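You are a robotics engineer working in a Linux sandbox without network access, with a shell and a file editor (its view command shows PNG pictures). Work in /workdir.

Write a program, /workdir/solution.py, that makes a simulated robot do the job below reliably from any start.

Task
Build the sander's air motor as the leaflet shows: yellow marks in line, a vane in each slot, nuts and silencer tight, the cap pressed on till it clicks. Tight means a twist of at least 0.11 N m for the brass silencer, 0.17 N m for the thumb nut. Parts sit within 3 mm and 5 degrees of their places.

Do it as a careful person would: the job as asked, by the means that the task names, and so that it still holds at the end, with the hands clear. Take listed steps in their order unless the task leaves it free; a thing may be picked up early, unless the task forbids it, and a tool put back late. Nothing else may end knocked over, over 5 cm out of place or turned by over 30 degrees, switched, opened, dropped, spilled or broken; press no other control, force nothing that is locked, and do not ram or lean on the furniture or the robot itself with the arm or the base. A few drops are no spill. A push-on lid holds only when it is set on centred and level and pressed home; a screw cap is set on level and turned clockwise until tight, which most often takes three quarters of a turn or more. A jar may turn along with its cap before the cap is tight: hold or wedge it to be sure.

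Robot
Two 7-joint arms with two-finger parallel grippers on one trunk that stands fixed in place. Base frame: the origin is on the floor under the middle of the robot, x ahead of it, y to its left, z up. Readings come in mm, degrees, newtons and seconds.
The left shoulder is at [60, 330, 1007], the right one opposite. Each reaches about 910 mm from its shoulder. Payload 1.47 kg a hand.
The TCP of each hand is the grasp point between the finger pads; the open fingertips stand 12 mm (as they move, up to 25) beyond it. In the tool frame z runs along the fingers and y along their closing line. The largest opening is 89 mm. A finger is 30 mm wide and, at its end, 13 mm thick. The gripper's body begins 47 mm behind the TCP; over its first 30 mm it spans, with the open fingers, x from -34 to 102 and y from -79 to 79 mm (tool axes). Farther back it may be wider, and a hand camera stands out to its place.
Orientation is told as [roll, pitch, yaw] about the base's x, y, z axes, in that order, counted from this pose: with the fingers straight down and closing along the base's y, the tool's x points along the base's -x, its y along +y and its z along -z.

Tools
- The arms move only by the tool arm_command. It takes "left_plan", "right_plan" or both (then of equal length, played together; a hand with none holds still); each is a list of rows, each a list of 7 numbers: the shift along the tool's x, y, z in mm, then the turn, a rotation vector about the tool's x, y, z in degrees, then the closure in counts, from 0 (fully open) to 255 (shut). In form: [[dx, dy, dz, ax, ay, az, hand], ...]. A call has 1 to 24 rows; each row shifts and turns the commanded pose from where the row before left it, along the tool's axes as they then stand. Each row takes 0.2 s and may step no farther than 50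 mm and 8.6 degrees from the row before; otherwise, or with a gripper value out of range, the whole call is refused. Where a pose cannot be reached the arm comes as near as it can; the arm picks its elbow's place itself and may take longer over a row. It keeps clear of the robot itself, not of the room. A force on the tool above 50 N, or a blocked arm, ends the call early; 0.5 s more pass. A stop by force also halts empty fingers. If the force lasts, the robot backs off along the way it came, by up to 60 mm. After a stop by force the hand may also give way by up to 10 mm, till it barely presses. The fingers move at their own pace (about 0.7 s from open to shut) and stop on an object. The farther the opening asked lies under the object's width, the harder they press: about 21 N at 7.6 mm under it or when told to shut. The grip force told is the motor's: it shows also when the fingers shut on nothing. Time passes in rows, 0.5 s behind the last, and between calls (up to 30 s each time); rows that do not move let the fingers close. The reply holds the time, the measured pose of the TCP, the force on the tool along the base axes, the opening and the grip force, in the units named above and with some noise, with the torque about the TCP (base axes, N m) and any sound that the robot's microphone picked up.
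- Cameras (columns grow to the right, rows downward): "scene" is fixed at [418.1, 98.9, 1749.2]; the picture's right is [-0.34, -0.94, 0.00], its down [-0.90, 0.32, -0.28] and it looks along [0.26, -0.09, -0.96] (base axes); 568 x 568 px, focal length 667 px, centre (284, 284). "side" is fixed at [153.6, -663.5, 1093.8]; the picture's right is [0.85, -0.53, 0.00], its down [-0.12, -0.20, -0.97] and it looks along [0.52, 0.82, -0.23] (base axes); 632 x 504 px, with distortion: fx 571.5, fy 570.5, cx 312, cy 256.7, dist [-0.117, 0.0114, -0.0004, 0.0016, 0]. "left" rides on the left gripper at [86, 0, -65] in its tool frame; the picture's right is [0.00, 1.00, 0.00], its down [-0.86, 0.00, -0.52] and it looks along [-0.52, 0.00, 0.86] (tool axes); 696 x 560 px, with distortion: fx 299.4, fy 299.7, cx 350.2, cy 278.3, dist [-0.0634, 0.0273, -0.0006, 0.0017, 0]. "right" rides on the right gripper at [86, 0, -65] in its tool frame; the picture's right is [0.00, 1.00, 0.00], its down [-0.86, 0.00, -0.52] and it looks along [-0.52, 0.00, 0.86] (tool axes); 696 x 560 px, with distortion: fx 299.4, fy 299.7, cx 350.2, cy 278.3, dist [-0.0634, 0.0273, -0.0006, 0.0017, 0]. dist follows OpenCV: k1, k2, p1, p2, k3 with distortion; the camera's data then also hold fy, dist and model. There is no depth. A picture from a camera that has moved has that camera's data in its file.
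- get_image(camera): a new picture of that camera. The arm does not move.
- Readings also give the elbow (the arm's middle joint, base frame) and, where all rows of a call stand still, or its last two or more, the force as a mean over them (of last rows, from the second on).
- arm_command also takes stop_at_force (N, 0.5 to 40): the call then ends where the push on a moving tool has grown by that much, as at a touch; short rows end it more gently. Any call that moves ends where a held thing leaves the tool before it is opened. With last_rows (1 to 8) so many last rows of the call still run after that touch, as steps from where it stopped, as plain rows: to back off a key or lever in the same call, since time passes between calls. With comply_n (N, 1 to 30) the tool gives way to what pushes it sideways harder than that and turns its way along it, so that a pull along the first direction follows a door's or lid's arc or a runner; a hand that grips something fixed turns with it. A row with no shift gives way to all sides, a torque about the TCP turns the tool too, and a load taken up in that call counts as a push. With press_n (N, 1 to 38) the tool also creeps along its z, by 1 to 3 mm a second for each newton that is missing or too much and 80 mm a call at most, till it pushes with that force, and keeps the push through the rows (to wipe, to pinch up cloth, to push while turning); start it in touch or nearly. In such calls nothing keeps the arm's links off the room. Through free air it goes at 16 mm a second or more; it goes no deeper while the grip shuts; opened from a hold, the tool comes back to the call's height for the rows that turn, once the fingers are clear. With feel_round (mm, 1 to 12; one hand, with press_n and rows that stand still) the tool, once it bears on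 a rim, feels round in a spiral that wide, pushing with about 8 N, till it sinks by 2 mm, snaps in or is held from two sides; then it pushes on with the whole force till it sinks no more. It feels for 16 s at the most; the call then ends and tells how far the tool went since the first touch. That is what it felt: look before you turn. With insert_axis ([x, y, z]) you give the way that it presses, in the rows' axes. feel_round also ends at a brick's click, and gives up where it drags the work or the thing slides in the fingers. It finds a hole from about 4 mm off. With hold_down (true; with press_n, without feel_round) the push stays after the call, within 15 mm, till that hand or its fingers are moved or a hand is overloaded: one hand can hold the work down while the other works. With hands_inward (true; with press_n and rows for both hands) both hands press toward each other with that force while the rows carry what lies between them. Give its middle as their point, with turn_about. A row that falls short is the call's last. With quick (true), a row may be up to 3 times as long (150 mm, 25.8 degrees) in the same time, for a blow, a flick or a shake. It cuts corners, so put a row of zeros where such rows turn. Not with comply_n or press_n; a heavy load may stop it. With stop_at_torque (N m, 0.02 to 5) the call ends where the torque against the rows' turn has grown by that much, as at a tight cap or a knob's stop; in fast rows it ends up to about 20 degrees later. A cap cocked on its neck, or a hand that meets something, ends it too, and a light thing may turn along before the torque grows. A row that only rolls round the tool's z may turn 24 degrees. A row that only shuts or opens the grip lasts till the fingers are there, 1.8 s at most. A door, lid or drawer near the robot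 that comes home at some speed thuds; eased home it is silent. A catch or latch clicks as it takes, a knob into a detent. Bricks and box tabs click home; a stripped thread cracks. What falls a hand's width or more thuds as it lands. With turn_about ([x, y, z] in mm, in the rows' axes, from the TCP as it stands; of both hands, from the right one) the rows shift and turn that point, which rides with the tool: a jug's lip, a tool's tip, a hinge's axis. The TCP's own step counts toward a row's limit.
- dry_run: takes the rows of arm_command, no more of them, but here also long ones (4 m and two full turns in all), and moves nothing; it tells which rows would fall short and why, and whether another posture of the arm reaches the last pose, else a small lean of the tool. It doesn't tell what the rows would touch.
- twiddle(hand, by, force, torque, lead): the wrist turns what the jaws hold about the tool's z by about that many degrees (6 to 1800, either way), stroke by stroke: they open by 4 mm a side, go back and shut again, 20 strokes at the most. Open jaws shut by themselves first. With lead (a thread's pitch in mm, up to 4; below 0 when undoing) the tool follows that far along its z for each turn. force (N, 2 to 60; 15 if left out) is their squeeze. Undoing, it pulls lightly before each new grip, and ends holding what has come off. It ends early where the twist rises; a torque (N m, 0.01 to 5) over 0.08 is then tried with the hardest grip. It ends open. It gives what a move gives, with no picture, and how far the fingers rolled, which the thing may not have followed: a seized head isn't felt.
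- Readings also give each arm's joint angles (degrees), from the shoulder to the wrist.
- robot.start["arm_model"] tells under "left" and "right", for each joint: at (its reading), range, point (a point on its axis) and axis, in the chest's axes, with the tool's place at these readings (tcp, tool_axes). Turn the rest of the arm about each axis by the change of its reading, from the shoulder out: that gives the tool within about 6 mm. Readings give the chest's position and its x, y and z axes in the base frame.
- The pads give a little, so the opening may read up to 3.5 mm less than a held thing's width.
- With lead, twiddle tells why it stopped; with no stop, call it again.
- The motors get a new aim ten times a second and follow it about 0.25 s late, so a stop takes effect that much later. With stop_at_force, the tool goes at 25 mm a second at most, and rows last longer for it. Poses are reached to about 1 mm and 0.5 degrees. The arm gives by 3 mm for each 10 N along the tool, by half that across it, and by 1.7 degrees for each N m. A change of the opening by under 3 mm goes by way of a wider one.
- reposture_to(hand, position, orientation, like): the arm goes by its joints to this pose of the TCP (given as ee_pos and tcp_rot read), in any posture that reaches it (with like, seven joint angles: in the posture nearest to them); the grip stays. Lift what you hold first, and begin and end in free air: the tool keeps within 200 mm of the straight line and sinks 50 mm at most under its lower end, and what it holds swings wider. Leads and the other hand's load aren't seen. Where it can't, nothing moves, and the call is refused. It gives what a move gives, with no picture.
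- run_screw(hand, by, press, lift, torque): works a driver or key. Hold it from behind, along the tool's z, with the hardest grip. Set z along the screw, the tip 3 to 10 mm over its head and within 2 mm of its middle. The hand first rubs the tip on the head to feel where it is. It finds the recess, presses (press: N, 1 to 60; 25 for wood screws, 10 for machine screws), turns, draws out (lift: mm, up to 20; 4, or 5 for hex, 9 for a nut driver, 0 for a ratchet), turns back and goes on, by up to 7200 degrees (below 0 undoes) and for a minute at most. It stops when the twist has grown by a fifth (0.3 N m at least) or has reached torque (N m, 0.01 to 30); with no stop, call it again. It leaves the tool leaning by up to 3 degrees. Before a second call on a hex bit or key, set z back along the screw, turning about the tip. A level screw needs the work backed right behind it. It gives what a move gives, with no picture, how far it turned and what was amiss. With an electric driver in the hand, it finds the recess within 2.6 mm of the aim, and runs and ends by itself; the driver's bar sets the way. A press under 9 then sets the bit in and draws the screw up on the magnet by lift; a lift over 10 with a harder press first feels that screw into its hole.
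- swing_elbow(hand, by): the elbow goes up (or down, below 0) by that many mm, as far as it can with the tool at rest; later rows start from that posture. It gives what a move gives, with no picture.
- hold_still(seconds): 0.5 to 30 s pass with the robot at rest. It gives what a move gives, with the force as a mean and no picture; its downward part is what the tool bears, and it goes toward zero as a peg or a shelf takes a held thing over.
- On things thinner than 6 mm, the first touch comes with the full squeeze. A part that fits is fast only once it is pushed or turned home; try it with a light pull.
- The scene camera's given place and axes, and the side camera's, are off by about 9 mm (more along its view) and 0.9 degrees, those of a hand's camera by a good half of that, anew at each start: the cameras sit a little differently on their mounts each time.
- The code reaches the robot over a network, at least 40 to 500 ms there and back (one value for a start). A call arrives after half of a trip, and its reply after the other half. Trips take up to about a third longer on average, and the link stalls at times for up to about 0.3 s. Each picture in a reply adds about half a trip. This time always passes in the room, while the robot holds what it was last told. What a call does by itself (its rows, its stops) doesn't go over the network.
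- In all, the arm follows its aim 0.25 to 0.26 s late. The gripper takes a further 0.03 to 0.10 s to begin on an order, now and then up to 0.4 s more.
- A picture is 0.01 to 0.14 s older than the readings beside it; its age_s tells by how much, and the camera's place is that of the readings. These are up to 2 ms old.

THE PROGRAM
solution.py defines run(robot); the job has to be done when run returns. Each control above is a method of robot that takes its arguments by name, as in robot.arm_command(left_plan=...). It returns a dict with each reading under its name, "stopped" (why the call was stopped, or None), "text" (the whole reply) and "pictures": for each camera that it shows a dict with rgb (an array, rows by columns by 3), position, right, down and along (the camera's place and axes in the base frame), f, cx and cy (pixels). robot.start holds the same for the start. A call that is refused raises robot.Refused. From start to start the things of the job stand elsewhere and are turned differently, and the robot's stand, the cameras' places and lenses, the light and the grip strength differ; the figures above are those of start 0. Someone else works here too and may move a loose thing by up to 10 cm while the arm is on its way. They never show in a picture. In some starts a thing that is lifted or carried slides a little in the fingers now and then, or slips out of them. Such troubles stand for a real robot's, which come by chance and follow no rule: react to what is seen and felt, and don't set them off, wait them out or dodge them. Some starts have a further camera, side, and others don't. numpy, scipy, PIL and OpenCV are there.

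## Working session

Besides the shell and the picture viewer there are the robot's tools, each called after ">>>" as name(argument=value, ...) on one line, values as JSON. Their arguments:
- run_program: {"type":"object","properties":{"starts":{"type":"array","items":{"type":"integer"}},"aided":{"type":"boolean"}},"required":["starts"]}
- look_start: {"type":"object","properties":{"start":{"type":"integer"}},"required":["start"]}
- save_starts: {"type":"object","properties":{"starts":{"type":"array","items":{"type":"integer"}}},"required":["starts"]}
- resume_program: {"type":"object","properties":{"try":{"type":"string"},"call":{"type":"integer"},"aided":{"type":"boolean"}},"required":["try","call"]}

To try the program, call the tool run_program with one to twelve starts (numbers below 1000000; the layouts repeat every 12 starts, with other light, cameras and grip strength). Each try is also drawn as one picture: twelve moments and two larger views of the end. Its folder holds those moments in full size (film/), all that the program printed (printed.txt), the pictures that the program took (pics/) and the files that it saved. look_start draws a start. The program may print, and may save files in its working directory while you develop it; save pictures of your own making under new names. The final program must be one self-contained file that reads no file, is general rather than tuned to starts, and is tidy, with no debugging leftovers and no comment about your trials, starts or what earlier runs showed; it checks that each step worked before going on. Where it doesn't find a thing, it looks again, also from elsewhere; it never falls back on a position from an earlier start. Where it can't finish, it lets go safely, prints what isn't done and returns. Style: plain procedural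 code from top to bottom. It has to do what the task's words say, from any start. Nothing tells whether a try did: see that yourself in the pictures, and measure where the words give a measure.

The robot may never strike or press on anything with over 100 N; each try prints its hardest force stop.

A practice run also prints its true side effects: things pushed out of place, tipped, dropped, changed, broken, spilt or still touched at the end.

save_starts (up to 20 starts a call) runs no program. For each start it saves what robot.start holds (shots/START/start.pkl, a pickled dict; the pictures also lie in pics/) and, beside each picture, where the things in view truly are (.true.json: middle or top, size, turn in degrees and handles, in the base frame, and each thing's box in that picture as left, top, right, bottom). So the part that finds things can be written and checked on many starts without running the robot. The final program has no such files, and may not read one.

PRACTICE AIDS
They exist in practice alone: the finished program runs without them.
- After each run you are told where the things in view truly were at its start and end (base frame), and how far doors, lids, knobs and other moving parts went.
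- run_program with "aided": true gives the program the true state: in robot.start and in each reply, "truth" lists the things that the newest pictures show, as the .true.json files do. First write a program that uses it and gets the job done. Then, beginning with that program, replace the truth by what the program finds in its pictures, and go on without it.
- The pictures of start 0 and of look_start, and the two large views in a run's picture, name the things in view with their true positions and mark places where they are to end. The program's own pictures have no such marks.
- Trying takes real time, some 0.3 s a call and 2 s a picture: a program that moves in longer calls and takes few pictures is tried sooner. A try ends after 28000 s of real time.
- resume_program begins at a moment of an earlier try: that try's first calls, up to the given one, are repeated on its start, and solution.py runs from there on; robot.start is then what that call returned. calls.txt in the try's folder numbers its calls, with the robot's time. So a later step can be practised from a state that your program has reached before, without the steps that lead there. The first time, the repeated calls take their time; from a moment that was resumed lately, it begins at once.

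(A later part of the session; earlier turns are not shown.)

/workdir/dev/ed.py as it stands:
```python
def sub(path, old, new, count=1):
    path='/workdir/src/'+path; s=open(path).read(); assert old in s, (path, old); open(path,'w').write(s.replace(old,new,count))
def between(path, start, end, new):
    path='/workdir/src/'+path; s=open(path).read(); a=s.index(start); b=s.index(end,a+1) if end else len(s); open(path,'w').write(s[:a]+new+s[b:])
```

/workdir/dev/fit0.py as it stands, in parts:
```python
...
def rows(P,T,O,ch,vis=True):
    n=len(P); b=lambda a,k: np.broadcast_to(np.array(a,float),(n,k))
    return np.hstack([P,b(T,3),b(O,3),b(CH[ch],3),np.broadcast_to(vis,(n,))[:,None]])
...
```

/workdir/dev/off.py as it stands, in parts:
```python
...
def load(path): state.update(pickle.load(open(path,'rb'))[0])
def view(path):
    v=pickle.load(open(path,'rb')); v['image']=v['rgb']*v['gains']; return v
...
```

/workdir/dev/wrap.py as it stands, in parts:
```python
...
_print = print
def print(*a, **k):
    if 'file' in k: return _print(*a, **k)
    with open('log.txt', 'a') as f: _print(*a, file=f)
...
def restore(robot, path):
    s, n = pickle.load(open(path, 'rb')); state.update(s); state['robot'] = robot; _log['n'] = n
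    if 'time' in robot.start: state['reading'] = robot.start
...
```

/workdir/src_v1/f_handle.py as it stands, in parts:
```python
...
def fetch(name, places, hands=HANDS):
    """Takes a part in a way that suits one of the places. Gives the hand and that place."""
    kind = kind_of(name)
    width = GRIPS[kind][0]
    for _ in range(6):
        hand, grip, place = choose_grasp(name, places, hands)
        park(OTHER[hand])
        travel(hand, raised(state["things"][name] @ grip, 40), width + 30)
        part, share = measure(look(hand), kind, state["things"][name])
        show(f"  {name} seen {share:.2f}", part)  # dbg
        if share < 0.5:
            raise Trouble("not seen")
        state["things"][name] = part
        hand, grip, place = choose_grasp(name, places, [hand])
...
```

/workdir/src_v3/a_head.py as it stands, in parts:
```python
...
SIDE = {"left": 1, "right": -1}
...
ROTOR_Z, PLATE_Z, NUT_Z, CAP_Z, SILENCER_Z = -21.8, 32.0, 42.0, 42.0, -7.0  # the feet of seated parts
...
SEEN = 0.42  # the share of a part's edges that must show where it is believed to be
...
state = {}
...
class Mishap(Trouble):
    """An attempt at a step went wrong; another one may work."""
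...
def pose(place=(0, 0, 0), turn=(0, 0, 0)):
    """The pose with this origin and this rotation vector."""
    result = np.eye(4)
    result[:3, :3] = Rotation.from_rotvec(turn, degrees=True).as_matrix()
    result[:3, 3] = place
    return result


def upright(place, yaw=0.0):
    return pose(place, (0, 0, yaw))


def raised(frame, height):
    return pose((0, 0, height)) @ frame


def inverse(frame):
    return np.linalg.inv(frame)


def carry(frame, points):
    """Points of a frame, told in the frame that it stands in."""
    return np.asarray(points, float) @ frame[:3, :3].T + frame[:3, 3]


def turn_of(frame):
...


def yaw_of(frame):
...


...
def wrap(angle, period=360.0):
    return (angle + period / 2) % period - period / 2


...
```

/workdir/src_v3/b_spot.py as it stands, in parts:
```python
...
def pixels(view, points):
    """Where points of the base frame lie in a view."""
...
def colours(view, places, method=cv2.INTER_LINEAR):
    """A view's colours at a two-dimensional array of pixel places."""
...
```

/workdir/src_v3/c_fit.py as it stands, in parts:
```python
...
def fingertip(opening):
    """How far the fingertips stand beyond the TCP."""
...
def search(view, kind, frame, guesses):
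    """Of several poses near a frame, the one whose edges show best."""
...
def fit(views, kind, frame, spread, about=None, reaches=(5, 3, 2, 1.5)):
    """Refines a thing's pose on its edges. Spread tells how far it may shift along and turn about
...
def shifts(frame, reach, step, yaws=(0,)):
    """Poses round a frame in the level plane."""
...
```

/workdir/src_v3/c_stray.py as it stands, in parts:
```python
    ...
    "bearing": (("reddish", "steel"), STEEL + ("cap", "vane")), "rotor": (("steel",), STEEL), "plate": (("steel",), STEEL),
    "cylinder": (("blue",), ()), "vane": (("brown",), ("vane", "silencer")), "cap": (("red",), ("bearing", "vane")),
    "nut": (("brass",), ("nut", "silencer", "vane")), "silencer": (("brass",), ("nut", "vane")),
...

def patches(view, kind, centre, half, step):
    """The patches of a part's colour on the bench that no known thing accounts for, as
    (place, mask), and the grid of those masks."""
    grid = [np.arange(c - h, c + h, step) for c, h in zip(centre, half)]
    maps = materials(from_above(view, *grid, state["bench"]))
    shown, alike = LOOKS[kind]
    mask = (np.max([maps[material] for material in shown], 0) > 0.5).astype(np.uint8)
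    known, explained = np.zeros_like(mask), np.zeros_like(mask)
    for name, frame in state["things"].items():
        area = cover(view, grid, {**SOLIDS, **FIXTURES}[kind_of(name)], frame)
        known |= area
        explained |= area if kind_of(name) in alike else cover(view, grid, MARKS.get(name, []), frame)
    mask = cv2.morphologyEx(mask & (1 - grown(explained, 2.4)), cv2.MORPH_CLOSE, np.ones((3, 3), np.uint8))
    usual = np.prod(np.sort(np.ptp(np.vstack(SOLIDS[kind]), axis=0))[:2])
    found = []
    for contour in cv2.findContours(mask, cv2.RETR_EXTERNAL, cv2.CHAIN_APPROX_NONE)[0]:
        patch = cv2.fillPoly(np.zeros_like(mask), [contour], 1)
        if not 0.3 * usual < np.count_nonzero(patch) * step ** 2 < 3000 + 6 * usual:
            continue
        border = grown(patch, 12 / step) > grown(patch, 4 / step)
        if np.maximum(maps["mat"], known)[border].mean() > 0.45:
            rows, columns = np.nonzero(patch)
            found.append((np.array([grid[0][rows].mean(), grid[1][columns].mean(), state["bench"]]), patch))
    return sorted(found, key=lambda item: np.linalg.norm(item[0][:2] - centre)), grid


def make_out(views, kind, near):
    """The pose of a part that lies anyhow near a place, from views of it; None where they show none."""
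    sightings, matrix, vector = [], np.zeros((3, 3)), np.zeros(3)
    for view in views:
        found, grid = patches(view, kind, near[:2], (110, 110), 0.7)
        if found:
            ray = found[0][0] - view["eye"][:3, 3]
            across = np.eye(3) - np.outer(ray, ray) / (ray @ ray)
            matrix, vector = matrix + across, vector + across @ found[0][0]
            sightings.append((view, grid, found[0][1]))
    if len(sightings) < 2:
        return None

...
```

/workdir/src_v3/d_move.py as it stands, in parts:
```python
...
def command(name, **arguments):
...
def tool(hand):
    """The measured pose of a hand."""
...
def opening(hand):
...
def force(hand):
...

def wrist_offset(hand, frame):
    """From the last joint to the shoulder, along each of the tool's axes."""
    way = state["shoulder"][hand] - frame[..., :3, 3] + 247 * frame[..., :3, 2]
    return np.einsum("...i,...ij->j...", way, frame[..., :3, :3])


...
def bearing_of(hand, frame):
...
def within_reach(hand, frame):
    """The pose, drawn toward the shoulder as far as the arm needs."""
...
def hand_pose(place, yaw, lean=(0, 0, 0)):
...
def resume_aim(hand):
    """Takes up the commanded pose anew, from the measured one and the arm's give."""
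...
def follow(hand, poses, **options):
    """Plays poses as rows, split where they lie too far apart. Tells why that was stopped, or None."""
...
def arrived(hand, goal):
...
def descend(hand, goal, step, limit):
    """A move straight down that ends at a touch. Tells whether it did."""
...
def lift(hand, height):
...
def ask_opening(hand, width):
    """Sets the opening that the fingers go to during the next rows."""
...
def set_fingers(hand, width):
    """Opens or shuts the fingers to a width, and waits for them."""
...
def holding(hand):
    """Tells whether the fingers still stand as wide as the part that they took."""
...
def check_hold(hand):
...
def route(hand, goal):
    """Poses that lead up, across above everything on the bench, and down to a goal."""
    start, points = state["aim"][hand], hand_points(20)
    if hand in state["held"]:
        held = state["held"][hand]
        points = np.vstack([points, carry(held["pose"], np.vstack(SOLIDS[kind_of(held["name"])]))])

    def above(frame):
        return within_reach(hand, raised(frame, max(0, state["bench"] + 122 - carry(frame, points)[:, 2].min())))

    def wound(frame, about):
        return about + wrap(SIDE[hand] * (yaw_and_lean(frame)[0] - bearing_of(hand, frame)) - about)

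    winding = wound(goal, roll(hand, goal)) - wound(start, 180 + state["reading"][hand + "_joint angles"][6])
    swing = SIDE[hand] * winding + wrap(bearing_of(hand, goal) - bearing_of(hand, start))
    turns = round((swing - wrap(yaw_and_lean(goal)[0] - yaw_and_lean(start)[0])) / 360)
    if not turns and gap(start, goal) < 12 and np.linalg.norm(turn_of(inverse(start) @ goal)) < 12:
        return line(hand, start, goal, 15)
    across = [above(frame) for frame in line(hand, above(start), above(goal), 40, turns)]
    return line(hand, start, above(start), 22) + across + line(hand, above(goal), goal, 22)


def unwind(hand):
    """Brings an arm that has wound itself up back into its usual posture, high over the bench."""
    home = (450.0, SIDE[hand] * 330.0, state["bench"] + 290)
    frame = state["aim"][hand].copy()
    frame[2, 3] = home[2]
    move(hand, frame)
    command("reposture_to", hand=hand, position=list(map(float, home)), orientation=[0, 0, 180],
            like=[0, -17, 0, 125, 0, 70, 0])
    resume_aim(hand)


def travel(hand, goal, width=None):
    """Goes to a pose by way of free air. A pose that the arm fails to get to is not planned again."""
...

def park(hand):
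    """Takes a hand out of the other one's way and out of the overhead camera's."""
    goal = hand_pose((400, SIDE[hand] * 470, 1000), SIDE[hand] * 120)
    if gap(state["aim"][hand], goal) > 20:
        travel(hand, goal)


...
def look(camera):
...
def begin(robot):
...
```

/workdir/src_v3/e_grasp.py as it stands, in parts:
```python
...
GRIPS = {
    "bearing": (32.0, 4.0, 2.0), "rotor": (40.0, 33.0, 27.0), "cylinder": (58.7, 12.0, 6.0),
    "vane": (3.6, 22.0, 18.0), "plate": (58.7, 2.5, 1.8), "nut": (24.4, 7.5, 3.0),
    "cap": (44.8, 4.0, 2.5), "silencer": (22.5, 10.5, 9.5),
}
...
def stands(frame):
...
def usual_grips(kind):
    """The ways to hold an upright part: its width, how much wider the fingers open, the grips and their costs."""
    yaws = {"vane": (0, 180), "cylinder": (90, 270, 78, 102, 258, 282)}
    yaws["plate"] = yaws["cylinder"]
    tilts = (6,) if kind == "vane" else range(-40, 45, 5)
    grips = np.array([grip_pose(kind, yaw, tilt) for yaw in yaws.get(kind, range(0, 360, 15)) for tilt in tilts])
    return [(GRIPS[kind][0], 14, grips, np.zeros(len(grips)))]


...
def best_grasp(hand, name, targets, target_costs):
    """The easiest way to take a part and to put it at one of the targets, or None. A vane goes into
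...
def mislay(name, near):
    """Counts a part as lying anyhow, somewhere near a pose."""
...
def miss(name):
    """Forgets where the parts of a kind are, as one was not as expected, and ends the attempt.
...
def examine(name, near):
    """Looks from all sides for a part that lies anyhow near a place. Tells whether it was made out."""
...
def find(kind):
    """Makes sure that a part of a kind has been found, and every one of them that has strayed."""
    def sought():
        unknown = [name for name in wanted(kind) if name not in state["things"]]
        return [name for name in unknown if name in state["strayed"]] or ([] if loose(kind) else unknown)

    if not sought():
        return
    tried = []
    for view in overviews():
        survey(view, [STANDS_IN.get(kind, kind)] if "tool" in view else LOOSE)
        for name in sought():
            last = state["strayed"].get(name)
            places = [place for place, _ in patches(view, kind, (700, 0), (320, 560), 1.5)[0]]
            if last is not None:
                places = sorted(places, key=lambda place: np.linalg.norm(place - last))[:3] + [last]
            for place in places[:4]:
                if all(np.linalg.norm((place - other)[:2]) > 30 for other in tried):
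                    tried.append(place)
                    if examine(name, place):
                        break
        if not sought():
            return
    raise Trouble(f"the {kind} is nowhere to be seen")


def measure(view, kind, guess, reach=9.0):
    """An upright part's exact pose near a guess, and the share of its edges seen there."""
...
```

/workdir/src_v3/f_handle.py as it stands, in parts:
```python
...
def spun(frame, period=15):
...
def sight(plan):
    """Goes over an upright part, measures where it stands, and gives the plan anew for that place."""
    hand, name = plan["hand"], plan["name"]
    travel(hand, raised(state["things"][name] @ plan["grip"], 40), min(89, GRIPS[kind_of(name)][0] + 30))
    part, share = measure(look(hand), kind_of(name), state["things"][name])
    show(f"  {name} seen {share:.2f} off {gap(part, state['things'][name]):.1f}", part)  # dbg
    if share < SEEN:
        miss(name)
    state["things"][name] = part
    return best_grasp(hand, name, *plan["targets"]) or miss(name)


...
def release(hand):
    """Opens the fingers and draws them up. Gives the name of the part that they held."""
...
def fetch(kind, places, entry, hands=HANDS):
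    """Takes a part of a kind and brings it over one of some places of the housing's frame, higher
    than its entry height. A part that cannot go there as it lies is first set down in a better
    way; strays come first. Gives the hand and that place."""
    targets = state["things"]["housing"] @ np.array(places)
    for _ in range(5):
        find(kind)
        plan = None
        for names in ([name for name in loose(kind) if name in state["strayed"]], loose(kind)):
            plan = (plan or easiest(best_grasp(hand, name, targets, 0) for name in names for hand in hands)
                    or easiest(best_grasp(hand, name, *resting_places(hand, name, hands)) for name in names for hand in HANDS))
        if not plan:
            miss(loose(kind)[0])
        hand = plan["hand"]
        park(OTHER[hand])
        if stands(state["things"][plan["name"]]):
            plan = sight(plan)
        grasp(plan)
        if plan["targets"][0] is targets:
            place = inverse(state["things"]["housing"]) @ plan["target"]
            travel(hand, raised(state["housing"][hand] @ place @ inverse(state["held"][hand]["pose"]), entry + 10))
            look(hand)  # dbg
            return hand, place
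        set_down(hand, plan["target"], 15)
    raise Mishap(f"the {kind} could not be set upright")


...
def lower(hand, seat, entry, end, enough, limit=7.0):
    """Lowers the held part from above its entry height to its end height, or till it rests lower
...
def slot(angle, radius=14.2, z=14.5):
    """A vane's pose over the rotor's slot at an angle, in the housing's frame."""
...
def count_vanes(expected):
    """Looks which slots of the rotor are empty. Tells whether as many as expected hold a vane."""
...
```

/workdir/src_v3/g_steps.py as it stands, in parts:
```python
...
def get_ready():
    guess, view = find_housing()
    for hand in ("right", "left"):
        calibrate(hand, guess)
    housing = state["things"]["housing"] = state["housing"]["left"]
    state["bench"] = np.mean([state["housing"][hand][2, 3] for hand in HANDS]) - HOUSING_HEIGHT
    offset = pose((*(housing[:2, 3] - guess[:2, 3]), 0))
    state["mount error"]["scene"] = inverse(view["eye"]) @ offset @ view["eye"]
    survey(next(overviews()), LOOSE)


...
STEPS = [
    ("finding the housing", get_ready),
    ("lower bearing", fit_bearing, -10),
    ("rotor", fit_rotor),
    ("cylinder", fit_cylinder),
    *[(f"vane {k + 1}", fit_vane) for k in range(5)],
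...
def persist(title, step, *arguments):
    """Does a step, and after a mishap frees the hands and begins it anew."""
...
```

View /workdir/view/a.png

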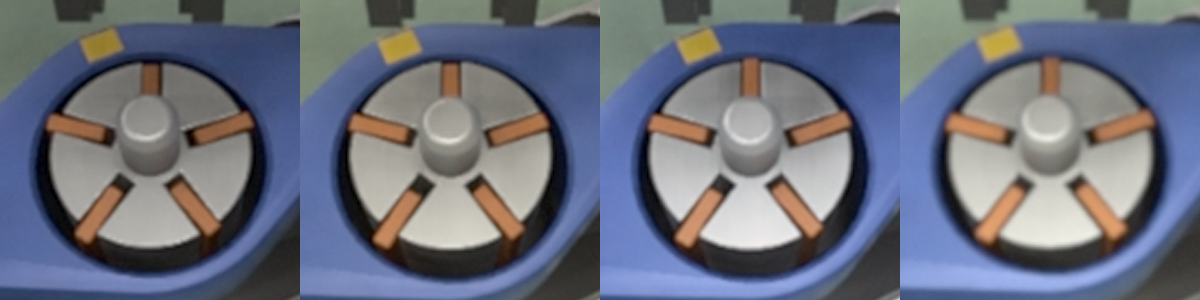

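```bash
cd /workdir && cat dev/build.sh; grep SAVED runs/024_start4/log.txt | sed -n '3,10p'; cat > dev/e6.py <<'E'
def radii(v):
    H=state['housing'][v['hand']]
    rot,share=measure(v,'slots',H@upright((0,0,ROTOR_Z),156),1.5)
    out=[]
    yaw=yaw_of(inverse(H)@rot); yaw=156+wrap(yaw-156,72)
    for k in range(5):
        a=yaw-72*k
        rs=np.arange(4,29,.1); F=upright(np.r_[rot[:2,3],H[2,3]+31.3],yaw_of(H)+a)
        pts=np.array([[carry(F,(r,y,0)) for r in rs] for y in (-.6,0,.6)])
        c=colours(v,pixels(v,pts),cv2.INTER_CUBIC).mean(0); s=c[:,0]-c[:,2]
        top=np.percentile(s,80)
        if top<35: continue
        on=np.flatnonzero(s>.62*top)
        out.append(f"{a%360:.0f}:{rs[on[-1]]-5.7:.1f}")
    return ' '.join(out)
def run(robot):
    restore(robot,'/workdir/runs/024_start4/state_9.pkl')
    hand='right'; resume_aim(hand); eye=state['aim'][hand].copy()
    _print('start',radii(look(hand)))
    top=carry(state['housing'][hand],(0,0,36+fingertip(12)))
    for angle,step in [(144,8),(144,8),(144,24),(144,24),(-144,8),(-144,24),(144,3),(144,3),(-144,3)]:
        goal=hand_pose(top,bearing_of(hand,pose(top))-180+angle/2)
        travel(hand,raised(goal,20),24); descend(hand,goal,4,5); ask_opening(hand,9); follow(hand,[goal]*3)
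        w=opening(hand)
        n=int(abs(angle)/step); rows=[[0,0,0,0,0,angle/n,state['closure'][hand]]]*n
        for k in range(0,n,24): command('arm_command',right_plan=rows[k:k+24])
        F=force(hand); resume_aim(hand); set_fingers(hand,24); lift(hand,20); travel(hand,eye,12)
        _print(angle,step,w,F,radii(look(hand)))
E
dev/build.sh dev/e6.py
```

```text
#!/bin/bash
cd /workdir && cat src/[a-y]_*.py dev/wrap.py $1 > solution.py && python3 -m py_compile solution.py
SAVED 3 call 68 sim 132.2 real 175
SAVED 4 call 84 sim 155.9 real 205
SAVED 5 call 101 sim 183.2 real 242
SAVED 6 call 117 sim 205.6 real 278
SAVED 7 call 133 sim 228.1 real 315
SAVED 8 call 151 sim 253.8 real 354
SAVED 9 call 167 sim 276.8 real 392
SAVED 10 call 181 sim 298.2 real 425
```

>>> resume_program(try="024_start4", call=167, aided=true)

```text
start 4: the program ran to its end; ended at 437 s after 76 calls; force stops 0; side effects: none; picture: runs/025_start4/film.png
truly, at the start (base frame, mm): ball bearing middle [613.0, 201.0, 745.0], turned -82.0 degrees; ball bearing middle [693.0, 171.0, 745.0], turned -106.0 degrees; slotted rotor middle [859.0, 167.0, 784.0], turned -105.0 degrees; motor cylinder middle [677.0, 313.0, 756.0], turned -92.0 degrees; rotor vane middle [521.0, -145.0, 764.0], turned 3.0 degrees; rotor vane middle [523.0, -183.0, 764.0], turned 3.0 degrees; rotor vane middle [525.0, -221.0, 764.0], turned 3.0 degrees; rotor vane middle [527.0, -259.0, 764.0], turned 3.0 degrees; rotor vane middle [529.0, -297.0, 764.0], turned 3.0 degrees; end plate middle [609.0, -205.0, 748.0], turned -98.0 degrees; thumb nut middle [716.0, -176.0, 749.0], turned -61.0 degrees; thumb nut middle [769.0, -138.0, 749.0], turned -88.0 degrees; dust cap middle [710.0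, -299.0, 747.0], turned -107.0 degrees; brass silencer middle [843.0, 109.0, 786.0], turned -105.0 degrees; vane block middle [525.0, -221.0, 750.0], turned -87.0 degrees
truly, at the end (base frame, mm): ball bearing middle [680.0, 60.0, 773.0], turned -90.0 degrees; ball bearing middle [693.0, 171.0, 745.0], turned -106.0 degrees; slotted rotor middle [680.0, 61.0, 790.0], turned 158.0 degrees; motor cylinder middle [680.0, 60.0, 794.0], turned -90.0 degrees; rotor vane middle [681.0, 75.0, 811.0], turned -71.0 degrees; rotor vane middle [523.0, -183.0, 764.0], turned 3.0 degrees; rotor vane middle [525.0, -221.0, 764.0], turned 3.0 degrees; rotor vane middle [598.0, 30.0, 746.0], turned -75.0 degrees; rotor vane middle [667.0, 66.0, 794.0], turned -23.0 degrees; end plate middle [609.0, -205.0, 748.0], turned -98.0 degrees; thumb nut middle [716.0, -176.0, 749.0], turned -61.0 degrees; thumb nut middle [769.0, -138.0, 749.0], turned -88.0 degrees; dust cap middle [710.0, -299.0, 747.0], turned -107.0 degrees; brass silencer middle [842.0, 109.0, 786.0], turned -105.0 degrees; rotor block middle [851.0, 142.0, 756.0], turned -105.0 degrees; vane block middle [525.0, -221.0, 750.0], turned -87.0 degrees
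start 160:17.7
144 8 9.7 [1.8 3.5 5.8] 158:18.0
144 8 10.1 [-4.5  9.5  2.5] 160:13.7 88:19.1
144 24 10.0 [-2.4  2.1  6.9] 157:13.9 85:19.4
144 24 9.9 [-0.8  1.6  6.9] 155:14.1 83:19.1
-144 8 9.6 [ 1.6 -2.3  7.9] 157:13.3 85:16.8
-144 24 10.1 [ 0.9 -2.4  8.4] 160:13.4 88:16.9
144 3 9.5 [-0.5  2.8  6. ] 157:14.4 85:18.5
144 3 9.0 [-2.  1.  8.] 155:14.2 83:18.1
-144 3 8.3 [ 1.6 -1.4  8.2] 158:13.3 86:16.5
```

```bash
cd /workdir && export OMP_NUM_THREADS=1 && python3 - <<'E'
import sys; sys.path.insert(0,'dev')
from ed import *
# scene camera
sub('g_steps.py','''    offset = pose((*(housing[:2, 3] - guess[:2, 3]), 0))
    state["mount error"]["scene"] = inverse(view["eye"]) @ offset @ view["eye"]
''','''    rough = search(view, "housing", guess, shifts(guess, 4, 1.0, range(-2, 3)))
    shown, _ = fit([view], "housing", rough, (15, 15, 25, 1, 1, 2), reaches=(4, 3, 2, 1.5, 1.5))
    state["mount error"]["scene"] = inverse(view["eye"]) @ housing @ inverse(shown) @ view["eye"]
''')
# patches
sub('c_stray.py','''"vane": (("brown",), ("vane", "silencer"))''','''"vane": (("brown",), ("vane", "silencer", "cap", "bearing"))''')
sub('c_stray.py','''def patches(view, kind, centre, half, step):
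    """The patches of a part's colour on the bench that no known thing accounts for, as
    (place, mask), and the grid of those masks."""''','''def patches(view, kind, centre, half, step, near):
    """The patches of a part's colour on the bench that no known thing accounts for, as
    (place, mask), and the grid of those masks. Large ones near a place come first."""''')
sub('c_stray.py','''    return sorted(found, key=lambda item: np.linalg.norm(item[0][:2] - centre)), grid''',
'''    return sorted(found, key=lambda item: (60 + np.linalg.norm((item[0] - near)[:2])) / np.sqrt(item[1].sum())), grid''')
sub('c_stray.py','patches(view, kind, near[:2], (110, 110), 0.7)','patches(view, kind, near[:2], (110, 110), 0.7, near)')
between('e_grasp.py','            last = state["strayed"].get(name)','        if not sought():\n            return\n    raise','''            last = state["strayed"].get(name, state["things"]["housing"][:3, 3])
            places = [place for place, _ in patches(view, kind, (700, 0), (320, 560), 1.5, last)[0]]
            for place in places[:3] + [last]:
                if all(np.linalg.norm((place - other)[:2]) > 30 for other in tried):
                    tried.append(place)
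                    if examine(name, place):
                        break
''')
sub('e_grasp.py','range(-40, 45, 5)','range(-50, 55, 5)')
# sight
sub('f_handle.py','''    """Goes over an upright part, measures where it stands, and gives the plan anew for that place."""''','''    """Goes over an upright part and measures where it stands. Gives the plan anew for that place, or None."""''')
sub('f_handle.py','''    return best_grasp(hand, name, *plan["targets"]) or miss(name)''','''    return best_grasp(hand, name, *plan["targets"])''')
sub('f_handle.py','''            plan = sight(plan)
''','''            plan = sight(plan)
            if not plan:
                continue
''')
sub('f_handle.py','for _ in range(5):\n        find(kind)','for _ in range(6):\n        find(kind)')
# posture
between('d_move.py','def unwind(hand):','def park(hand):','''def joint(hand, number):
    return state["reading"][hand + "_joint angles"][number - 1]


def unwind(hand):
    """Brings an arm that has wound itself up back into its usual posture, high over the bench."""
    home = hand_pose((470, SIDE[hand] * 330, state["bench"] + 290), 180)
    follow(hand, route(hand, home))
    command("reposture_to", hand=hand, position=home[:3, 3].tolist(), orientation=[0, 0, 180], like=[0, -14, 0, 122, 0, 70, 0])
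    resume_aim(hand)


def travel(hand, goal, width=None):
    """Goes to a pose by way of free air, with the elbow up. A pose that the arm fails to get to
    is not planned again."""
    if width is not None:
        ask_opening(hand, width)
    goal = within_reach(hand, goal)
    for attempt in range(3):
        if abs(joint(hand, 3)) > 50:
            print("  swing elbow", state["reading"][hand + "_joint angles"], end=" ")  # dbg
            command("swing_elbow", hand=hand, by=250)
            print("  ->", state["reading"][hand + "_joint angles"], (inverse(state["aim"][hand]) @ tool(hand))[:3, 3])  # dbg
            resume_aim(hand)
        if abs(joint(hand, 3)) > 80 or attempt == 2:
            print("  unwind")  # dbg
            unwind(hand)
        stopped = follow(hand, route(hand, goal))
        check_hold(hand)
        if arrived(hand, goal):
            return
        print("  fell short", attempt, stopped, (inverse(goal) @ tool(hand))[:3, 3], turn_of(inverse(goal) @ tool(hand)), state["reading"][hand + "_joint angles"])  # dbg
        resume_aim(hand)
        if stopped and "left the tool" not in stopped:
            break
    state["barred"][hand].append(goal)
    raise Mishap(f"the {hand} arm did not get to its goal")


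''')
sub('d_move.py','180 + state["reading"][hand + "_joint angles"][6]','180 + joint(hand, 7)')
s=open('src/d_move.py').read()
j='''def joint(hand, number):
    return state["reading"][hand + "_joint angles"][number - 1]


'''
s=s.replace(j,'').replace('def wrist_offset(',j+'def wrist_offset('); open('src/d_move.py','w').write(s)
E
python3 - <<'E'
import json
print({n:json.load(open(f'/workdir/shots/{n}/pics/000_scene.true.json'))['things'][0]['centre'][:2] for n in range(12)})
E
cat > dev/e7.py <<'E'
import traceback
def radii(v):
    H=state['housing'][v['hand']]
    rot,share=measure(v,'slots',H@upright((0,0,ROTOR_Z),156),1.5)
    out=[]
    yaw=yaw_of(inverse(H)@rot); yaw=156+wrap(yaw-156,72)
    for k in range(5):
        a=yaw-72*k
        rs=np.arange(4,29,.1); F=upright(np.r_[rot[:2,3],H[2,3]+31.3],yaw_of(H)+a)
        pts=np.array([[carry(F,(r,y,0)) for r in rs] for y in (-.6,0,.6)])
        c=colours(v,pixels(v,pts),cv2.INTER_CUBIC).mean(0); s=c[:,0]-c[:,2]
        top=np.percentile(s,80)
        if top<35: continue
        on=np.flatnonzero(s>.62*top)
        out.append(f"{a%360:.0f}:{rs[on[-1]]-5.7:.1f}")
    return ' '.join(out)
def fit_vane():
    empty = state["empty slots"]
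    angle = ((state["rotor yaw"] + 72 * empty - 165) % 360).min() + 165
    Z=8.0 if V=='drop' else 14.5
    hand, place = fetch("vane", spun(slot(angle,z=Z), 180), 32-Z, ["right"])
    facing, housing = inverse(slot(angle,z=Z)) @ place, state["housing"][hand]
    rotor, share = measure(look(hand), "slots", housing @ upright((0, 0, ROTOR_Z), angle), 1)
    if share > SEEN:
        angle += wrap(yaw_of(inverse(housing) @ rotor) - angle, 72)
        housing = upright(np.r_[(rotor[:2, 3] + housing[:2, 3]) / 2, housing[2, 3]], yaw_of(housing))
    lower(hand, housing @ slot(angle,z=Z) @ facing, 32-Z, 0, 7, 4)
    if holding(hand):
        grip = facing @ inverse(state["held"][hand]["pose"])
        if V=='drop': follow(hand,[housing@slot(angle,13.0,Z)@grip]*2)
        elif V=='fast':
            rows=[]
            for at in np.linspace((angle, 14.2), (156, 13.4), 5)[1:]:
                f=housing @ slot(*at) @ grip; st=inverse(state['aim'][hand])@f; state['aim'][hand]=f
                rows.append([*map(float,st[:3,3]),*map(float,turn_of(st)),255])
            command('arm_command',right_plan=rows,quick=True)
        else: follow(hand, [housing @ slot(*at) @ grip for at in np.linspace((angle, 14.2), (156, 13.4), 49)[1:]])
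    name = release(hand)
    if not count_vanes(6 - len(empty)):
        mislay(name, housing)
        raise Mishap("the vane is not in its slot")
    _print(V,radii(look(hand)))
_grip_pose=grip_pose
def grip_pose(kind,yaw,tilt): return _grip_pose(kind,yaw,1 if kind=='vane' and V=='drop' else tilt)
def run(robot):
    global V
    x=[t for t in robot.start['truth'] if t['name']=='ball bearing'][0]['centre'][0]
    V={556:'drop',613:'drop',708:'fast',573:'slow'}.get(int(x),'fast' if int(x)%2 else 'slow')
    if V=='drop': GRIPS['vane']=(3.6,25.5,24.)
    begin(robot)
    try:
        for s in STEPS[:4]+[('vane',fit_vane)]*5: persist(*s)
        hand='right'; eye=state['aim'][hand].copy()
        top=carry(state['housing'][hand],(0,0,37+fingertip(12)))
        for angle,step in [(144,8),(144,8),(144,24),(144,24),(-144,8),(-144,24),(144,3)]:
            goal=hand_pose(top,bearing_of(hand,pose(top))-180+angle/2)
            travel(hand,raised(goal,20),24); descend(hand,goal,4,5); ask_opening(hand,9); follow(hand,[goal]*3)
            n=int(abs(angle)/step); rows=[[0,0,0,0,0,angle/n,state['closure'][hand]]]*n
            for k in range(0,n,24): command('arm_command',right_plan=rows[k:k+24])
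            resume_aim(hand); set_fingers(hand,24); lift(hand,20); travel(hand,eye,12)
            _print(angle,step,radii(look(hand)))
    except Exception as e:
        _print(repr(e)); print(traceback.format_exc())
E
dev/build.sh dev/e7.py
```

```text
{0: [556.0, 184.0], 1: [539.0, 158.0], 2: [536.0, 222.0], 3: [612.0, 144.0], 4: [613.0, 201.0], 5: [529.0, 196.0], 6: [529.0, 166.0], 7: [708.0, 193.0], 8: [565.0, 102.0], 9: [573.0, 177.0], 10: [609.0, 208.0], 11: [585.0, 155.0]}
```

>>> run_program(starts=[0,4,7,6,9,3], aided=true)

```text
start 0: the program ran to its end; ended at 950 s after 675 calls; force stops 0; side effects: none; picture: runs/026_start0/film.png
truly, at the start (base frame, mm): ball bearing middle [556.0, 184.0, 745.0], turned -111.0 degrees; ball bearing middle [570.0, 269.0, 745.0], turned -127.0 degrees; slotted rotor middle [847.0, 190.0, 784.0], turned -95.0 degrees; motor cylinder middle [684.0, 273.0, 756.0], turned -123.0 degrees; rotor vane middle [545.0, -54.0, 764.0], turned 12.0 degrees; rotor vane middle [553.0, -91.0, 764.0], turned 12.0 degrees; rotor vane middle [561.0, -128.0, 764.0], turned 12.0 degrees; rotor vane middle [569.0, -165.0, 764.0], turned 12.0 degrees; rotor vane middle [577.0, -203.0, 764.0], turned 12.0 degrees; end plate middle [675.0, -140.0, 748.0], turned -101.0 degrees; thumb nut middle [824.0, -53.0, 749.0], turned -101.0 degrees; thumb nut middle [780.0, -192.0, 749.0], turned -123.0 degrees; dust cap middle [724.0, -268.0, 747.0], turned -59.0 degrees; brass silencer middle [842.0, 131.0, 786.0], turned -95.0 degrees; vane block middle [561.0, -128.0, 750.0], turned -78.0 degrees
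truly, at the end (base frame, mm): ball bearing middle [556.0, 184.0, 745.0], turned -111.0 degrees; ball bearing middle [680.0, 60.0, 773.0], turned -135.0 degrees; slotted rotor middle [680.0, 61.0, 790.0], turned -148.0 degrees; motor cylinder middle [680.0, 60.0, 794.0], turned -90.0 degrees; rotor vane middle [545.0, -54.0, 764.0], turned 12.0 degrees; rotor vane middle [553.0, -91.0, 764.0], turned 12.0 degrees; rotor vane middle [561.0, -128.0, 764.0], turned 12.0 degrees; rotor vane middle [500.0, -280.0, 756.0], turned 6.0 degrees; rotor vane middle [669.0, 53.0, 794.0], turned 32.0 degrees; end plate middle [675.0, -140.0, 748.0], turned -101.0 degrees; thumb nut middle [824.0, -53.0, 749.0], turned -101.0 degrees; thumb nut middle [780.0, -192.0, 749.0], turned -123.0 degrees; dust cap middle [724.0, -268.0, 747.0], turned -59.0 degrees; brass silencer middle [842.0, 130.0, 786.0], turned -94.0 degrees; vane block middle [561.0, -128.0, 750.0], turned -78.0 degrees
drop 212:13.9
Mishap('the vane could not be set upright')

start 4: the program ran to its end; ended at 1053 s after 653 calls; force stops 0; side effects: none; picture: runs/026_start4/film.png
truly, at the start (base frame, mm): ball bearing middle [613.0, 201.0, 745.0], turned -82.0 degrees; ball bearing middle [693.0, 171.0, 745.0], turned -106.0 degrees; slotted rotor middle [859.0, 167.0, 784.0], turned -105.0 degrees; motor cylinder middle [677.0, 313.0, 756.0], turned -92.0 degrees; rotor vane middle [521.0, -145.0, 764.0], turned 3.0 degrees; rotor vane middle [523.0, -183.0, 764.0], turned 3.0 degrees; rotor vane middle [525.0, -221.0, 764.0], turned 3.0 degrees; rotor vane middle [527.0, -259.0, 764.0], turned 3.0 degrees; rotor vane middle [529.0, -297.0, 764.0], turned 3.0 degrees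; end plate middle [609.0, -205.0, 748.0], turned -98.0 degrees; thumb nut middle [716.0, -176.0, 749.0], turned -61.0 degrees; thumb nut middle [769.0, -138.0, 749.0], turned -88.0 degrees; dust cap middle [710.0, -299.0, 747.0], turned -107.0 degrees; brass silencer middle [843.0, 109.0, 786.0], turned -105.0 degrees; vane block middle [525.0, -221.0, 750.0], turned -87.0 degrees
truly, at the end (base frame, mm): ball bearing middle [681.0, 60.0, 773.0], turned -90.0 degrees; ball bearing middle [693.0, 171.0, 745.0], turned -106.0 degrees; slotted rotor middle [681.0, 60.0, 790.0], turned -162.0 degrees; motor cylinder middle [680.0, 60.0, 794.0], turned -90.0 degrees; rotor vane middle [501.0, -11.0, 756.0], turned 37.0 degrees; rotor vane middle [523.0, -181.0, 764.0], turned 3.0 degrees; rotor vane middle [668.0, 55.0, 794.0], turned 18.0 degrees; rotor vane middle [527.0, -257.0, 764.0], turned 3.0 degrees; rotor vane middle [529.0, -295.0, 764.0], turned 3.0 degrees; end plate middle [609.0, -205.0, 748.0], turned -98.0 degrees; thumb nut middle [716.0, -176.0, 749.0], turned -61.0 degrees; thumb nut middle [769.0, -138.0, 749.0], turned -88.0 degrees; dust cap middle [710.0, -299.0, 747.0], turned -107.0 degrees; brass silencer middle [842.0, 109.0, 786.0], turned -105.0 degrees; vane block middle [525.0, -219.0, 750.0], turned -87.0 degrees; rotor block middle [851.0, 142.0, 756.0], turned -105.0 degrees
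drop 
Mishap('the vane could not be set upright')

start 7: the program ran to its end; ended at 403 s after 225 calls; force stops 0; side effects: none; picture: runs/026_start7/film.png
truly, at the start (base frame, mm): ball bearing middle [708.0, 193.0, 745.0], turned -81.0 degrees; ball bearing middle [599.0, 299.0, 745.0], turned -96.0 degrees; slotted rotor middle [847.0, 149.0, 784.0], turned -97.0 degrees; motor cylinder middle [758.0, 304.0, 756.0], turned -118.0 degrees; rotor vane middle [602.0, -84.0, 764.0], turned 1.0 degrees; rotor vane middle [603.0, -122.0, 764.0], turned 1.0 degrees; rotor vane middle [604.0, -160.0, 764.0], turned 1.0 degrees; rotor vane middle [605.0, -198.0, 764.0], turned 1.0 degrees; rotor vane middle [605.0, -236.0, 764.0], turned 1.0 degrees; end plate middle [713.0, -130.0, 748.0], turned -74.0 degrees; thumb nut middle [846.0, -133.0, 749.0], turned -80.0 degrees; thumb nut middle [895.0, -128.0, 749.0], turned -85.0 degrees; dust cap middle [718.0, -245.0, 747.0], turned -97.0 degrees; brass silencer middle [840.0, 89.0, 786.0], turned -97.0 degrees; vane block middle [604.0, -160.0, 750.0], turned -89.0 degrees
truly, at the end (base frame, mm): ball bearing middle [708.0, 193.0, 745.0], turned -81.0 degrees; ball bearing middle [680.0, 59.0, 773.0], turned -113.0 degrees; slotted rotor middle [680.0, 59.0, 790.0], turned -138.0 degrees; motor cylinder middle [680.0, 60.0, 794.0], turned -90.0 degrees; rotor vane middle [687.0, 46.0, 794.0], turned 116.0 degrees; rotor vane middle [683.0, 74.0, 794.0], turned -101.0 degrees; rotor vane middle [695.0, 61.0, 794.0], turned -172.0 degrees; rotor vane middle [668.0, 66.0, 794.0], turned -29.0 degrees; rotor vane middle [670.0, 50.0, 794.0], turned 45.0 degrees; end plate middle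 [713.0, -130.0, 748.0], turned -74.0 degrees; thumb nut middle [846.0, -133.0, 749.0], turned -80.0 degrees; thumb nut middle [895.0, -128.0, 749.0], turned -85.0 degrees; dust cap middle [718.0, -245.0, 747.0], turned -97.0 degrees; brass silencer middle [839.0, 89.0, 786.0], turned -97.0 degrees; rotor block middle [843.0, 123.0, 756.0], turned -97.0 degrees; vane block middle [603.0, -160.0, 750.0], turned -89.0 degrees
fast 157:13.7
fast 156:13.3 84:15.0
fast 156:13.4 84:14.7 12:15.8
fast 157:13.5 85:14.4 13:16.0 301:16.6
fast 156:14.1 84:15.1 12:15.7 300:16.7 228:15.3
144 8 154:14.4 82:15.6 10:15.7 298:15.7 226:13.9
144 8 153:14.0 81:15.1 9:15.8 297:15.9 225:13.9
144 24 150:14.3 78:15.1 6:16.2 294:15.0 222:13.7
144 24 149:13.8 77:14.1 5:15.3 293:15.2 221:14.0
-144 8 152:13.3 80:13.9 8:15.5 296:15.8 224:13.9
-144 24 153:13.2 81:13.9 9:15.3 297:15.9 225:14.3
144 3 151:14.2 79:14.7 7:15.2 295:14.7 223:13.7

start 6: the program ran to its end; ended at 417 s after 224 calls; force stops 1, the hardest at 50 N; side effects: none; picture: runs/026_start6/film.png
truly, at the start (base frame, mm): ball bearing middle [529.0, 166.0, 745.0], turned -87.0 degrees; ball bearing middle [535.0, 289.0, 745.0], turned -53.0 degrees; slotted rotor middle [797.0, 161.0, 784.0], turned -73.0 degrees; motor cylinder middle [696.0, 217.0, 756.0], turned -106.0 degrees; rotor vane middle [574.0, -12.0, 764.0], turned -14.0 degrees; rotor vane middle [565.0, -49.0, 764.0], turned -14.0 degrees; rotor vane middle [556.0, -86.0, 764.0], turned -14.0 degrees; rotor vane middle [547.0, -123.0, 764.0], turned -14.0 degrees; rotor vane middle [537.0, -160.0, 764.0], turned -14.0 degrees; end plate middle [665.0, -147.0, 748.0], turned -94.0 degrees; thumb nut middle [791.0, -136.0, 749.0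], turned -63.0 degrees; thumb nut middle [885.0, -112.0, 749.0], turned -92.0 degrees; dust cap middle [719.0, -280.0, 747.0], turned -73.0 degrees; brass silencer middle [814.0, 104.0, 786.0], turned -73.0 degrees; vane block middle [556.0, -86.0, 750.0], turned -104.0 degrees
truly, at the end (base frame, mm): ball bearing middle [529.0, 166.0, 745.0], turned -87.0 degrees; ball bearing middle [680.0, 59.0, 773.0], turned -68.0 degrees; slotted rotor middle [680.0, 59.0, 790.0], turned -68.0 degrees; motor cylinder middle [680.0, 60.0, 794.0], turned -90.0 degrees; rotor vane middle [685.0, 46.0, 794.0], turned 114.0 degrees; rotor vane middle [695.0, 60.0, 794.0], turned -175.0 degrees; rotor vane middle [684.0, 75.0, 794.0], turned -103.0 degrees; rotor vane middle [668.0, 67.0, 794.0], turned -32.0 degrees; rotor vane middle [669.0, 50.0, 794.0], turned 41.0 degrees; end plate middle [665.0, -147.0, 748.0], turned -94.0 degrees; thumb nut middle [791.0, -136.0, 749.0], turned -63.0 degrees; thumb nut middle [885.0, -112.0, 749.0], turned -92.0 degrees; dust cap middle [719.0, -280.0, 747.0], turned -73.0 degrees; brass silencer middle [814.0, 104.0, 786.0], turned -73.0 degrees; rotor block middle [804.0, 136.0, 756.0], turned -73.0 degrees; vane block middle [556.0, -86.0, 750.0], turned -104.0 degrees
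fast 156:13.4
fast 156:13.4 84:14.6
fast 156:13.4 84:14.9 12:15.8
fast 156:14.0 84:14.5 12:15.6 300:16.5
fast 156:13.6 84:15.4 12:15.7 300:16.4 228:15.4
144 8 154:14.5 82:16.0 10:15.9 298:15.3 226:15.0
144 8 151:14.3 79:15.7 7:15.5 295:15.2 223:15.0
144 24 150:13.1 78:15.6 6:15.0 294:14.3 222:13.7
144 24 149:13.6 77:16.0 5:15.4 293:15.2 221:14.2
-144 8 150:13.7 78:15.6 6:15.2 294:15.8 222:14.4
-144 24 151:13.3 79:15.0 7:14.3 295:14.1 223:13.7
144 3 148:14.1 76:15.9 4:15.0 292:14.1 220:14.1

start 9: the program ran to its end; ended at 619 s after 282 calls; force stops 0; side effects: none; picture: runs/026_start9/film.png
truly, at the start (base frame, mm): ball bearing middle [573.0, 177.0, 745.0], turned -91.0 degrees; ball bearing middle [619.0, 304.0, 745.0], turned -119.0 degrees; slotted rotor middle [871.0, 172.0, 784.0], turned -114.0 degrees; motor cylinder middle [739.0, 236.0, 756.0], turned -83.0 degrees; rotor vane middle [563.0, -117.0, 764.0], turned -4.0 degrees; rotor vane middle [560.0, -155.0, 764.0], turned -4.0 degrees; rotor vane middle [557.0, -193.0, 764.0], turned -4.0 degrees; rotor vane middle [554.0, -231.0, 764.0], turned -4.0 degrees; rotor vane middle [551.0, -269.0, 764.0], turned -4.0 degrees; end plate middle [722.0, -195.0, 748.0], turned -93.0 degrees; thumb nut middle [766.0, -5.0, 749.0], turned -94.0 degrees; thumb nut middle [770.0, -100.0, 749.0], turned -65.0 degrees; dust cap middle [745.0, -318.0, 747.0], turned -59.0 degrees; brass silencer middle [846.0, 117.0, 786.0], turned -114.0 degrees; vane block middle [557.0, -193.0, 750.0], turned -94.0 degrees
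truly, at the end (base frame, mm): ball bearing middle [573.0, 177.0, 745.0], turned -91.0 degrees; ball bearing middle [680.0, 60.0, 773.0], turned -134.0 degrees; slotted rotor middle [680.0, 60.0, 790.0], turned -132.0 degrees; motor cylinder middle [680.0, 60.0, 794.0], turned -90.0 degrees; rotor vane middle [687.0, 48.0, 794.0], turned 118.0 degrees; rotor vane middle [696.0, 63.0, 794.0], turned -168.0 degrees; rotor vane middle [682.0, 75.0, 794.0], turned -98.0 degrees; rotor vane middle [667.0, 66.0, 794.0], turned 156.0 degrees; rotor vane middle [671.0, 50.0, 794.0], turned 47.0 degrees; end plate middle [722.0, -195.0, 748.0], turned -93.0 degrees; thumb nut middle [766.0, -5.0, 749.0], turned -94.0 degrees; thumb nut middle [770.0, -100.0, 749.0], turned -65.0 degrees; dust cap middle [745.0, -318.0, 747.0], turned -59.0 degrees; brass silencer middle [846.0, 118.0, 786.0], turned -114.0 degrees; rotor block middle [860.0, 149.0, 756.0], turned -114.0 degrees; vane block middle [557.0, -193.0, 750.0], turned -94.0 degrees
slow 159:13.3
slow 159:13.3 87:14.5
slow 159:13.7 87:14.4 15:15.4
slow 158:13.3 86:14.8 14:15.2 302:16.6
slow 157:13.4 85:14.5 13:15.7 301:16.6 229:15.4
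144 8 155:13.4 83:14.6 11:15.7 299:15.2 227:15.2
144 8 153:13.4 81:14.5 9:15.8 297:15.4 225:14.5
144 24 152:13.5 80:15.5 8:15.9 296:14.5 224:14.1
144 24 151:13.7 79:15.5 7:16.0 295:14.3 223:14.1
-144 8 154:13.9 82:14.6 10:16.2 298:15.3 226:14.3
-144 24 156:14.0 84:14.4 12:16.0 300:15.0 228:14.3
144 3 156:14.2 84:14.9 12:15.7 300:14.0 228:13.8

start 3: the program ran to its end; ended at 443 s after 228 calls; force stops 0; side effects: none; picture: runs/026_start3/film.png
truly, at the start (base frame, mm): ball bearing middle [612.0, 144.0, 745.0], turned -84.0 degrees; ball bearing middle [578.0, 236.0, 745.0], turned -97.0 degrees; slotted rotor middle [776.0, 294.0, 784.0], turned -58.0 degrees; motor cylinder middle [676.0, 310.0, 756.0], turned -83.0 degrees; rotor vane middle [553.0, -65.0, 764.0], turned 10.0 degrees; rotor vane middle [560.0, -102.0, 764.0], turned 10.0 degrees; rotor vane middle [566.0, -140.0, 764.0], turned 10.0 degrees; rotor vane middle [572.0, -177.0, 764.0], turned 10.0 degrees; rotor vane middle [578.0, -215.0, 764.0], turned 10.0 degrees; end plate middle [708.0, -167.0, 748.0], turned -75.0 degrees; thumb nut middle [786.0, -31.0, 749.0], turned -109.0 degrees; thumb nut middle [788.0, -205.0, 749.0], turned -82.0 degrees; dust cap middle [610.0, -297.0, 747.0], turned -94.0 degrees; brass silencer middle [807.0, 243.0, 786.0], turned -58.0 degrees; vane block middle [566.0, -140.0, 750.0], turned -80.0 degrees
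truly, at the end (base frame, mm): ball bearing middle [612.0, 144.0, 745.0], turned -84.0 degrees; ball bearing middle [680.0, 59.0, 773.0], turned -113.0 degrees; slotted rotor middle [680.0, 59.0, 790.0], turned -65.0 degrees; motor cylinder middle [680.0, 60.0, 794.0], turned -90.0 degrees; rotor vane middle [686.0, 47.0, 794.0], turned 115.0 degrees; rotor vane middle [696.0, 61.0, 794.0], turned -173.0 degrees; rotor vane middle [670.0, 49.0, 794.0], turned 44.0 degrees; rotor vane middle [683.0, 75.0, 794.0], turned -100.0 degrees; rotor vane middle [667.0, 66.0, 794.0], turned -30.0 degrees; end plate middle [708.0, -167.0, 748.0], turned -75.0 degrees; thumb nut middle [786.0, -31.0, 749.0], turned -109.0 degrees; thumb nut middle [788.0, -205.0, 749.0], turned -82.0 degrees; dust cap middle [610.0, -297.0, 747.0], turned -94.0 degrees; brass silencer middle [807.0, 243.0, 786.0], turned -58.0 degrees; vane block middle [565.0, -137.0, 750.0], turned -80.0 degrees; rotor block middle [789.0, 272.0, 756.0], turned -58.0 degrees
slow 159:13.8
slow 156:13.9 84:15.0
slow 156:13.3 84:14.8 12:14.9
slow 156:13.3 84:14.4 12:15.3 300:15.7
slow 157:13.3 85:14.5 13:15.4 301:16.8 229:15.2
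144 8 154:13.6 82:15.1 10:15.1 298:14.8 226:14.6
144 8 151:14.6 79:16.0 7:15.8 295:14.5 223:14.1
144 24 149:14.7 77:16.0 5:15.6 293:14.5 221:14.1
144 24 148:14.5 76:16.2 4:16.0 292:13.9 220:14.3
-144 8 151:13.9 79:15.0 7:15.8 295:14.7 223:14.5
-144 24 153:13.9 81:14.8 9:15.6 297:14.7 225:14.4
144 3 151:14.3 79:15.9 7:15.6 295:13.7 223:14.1
```

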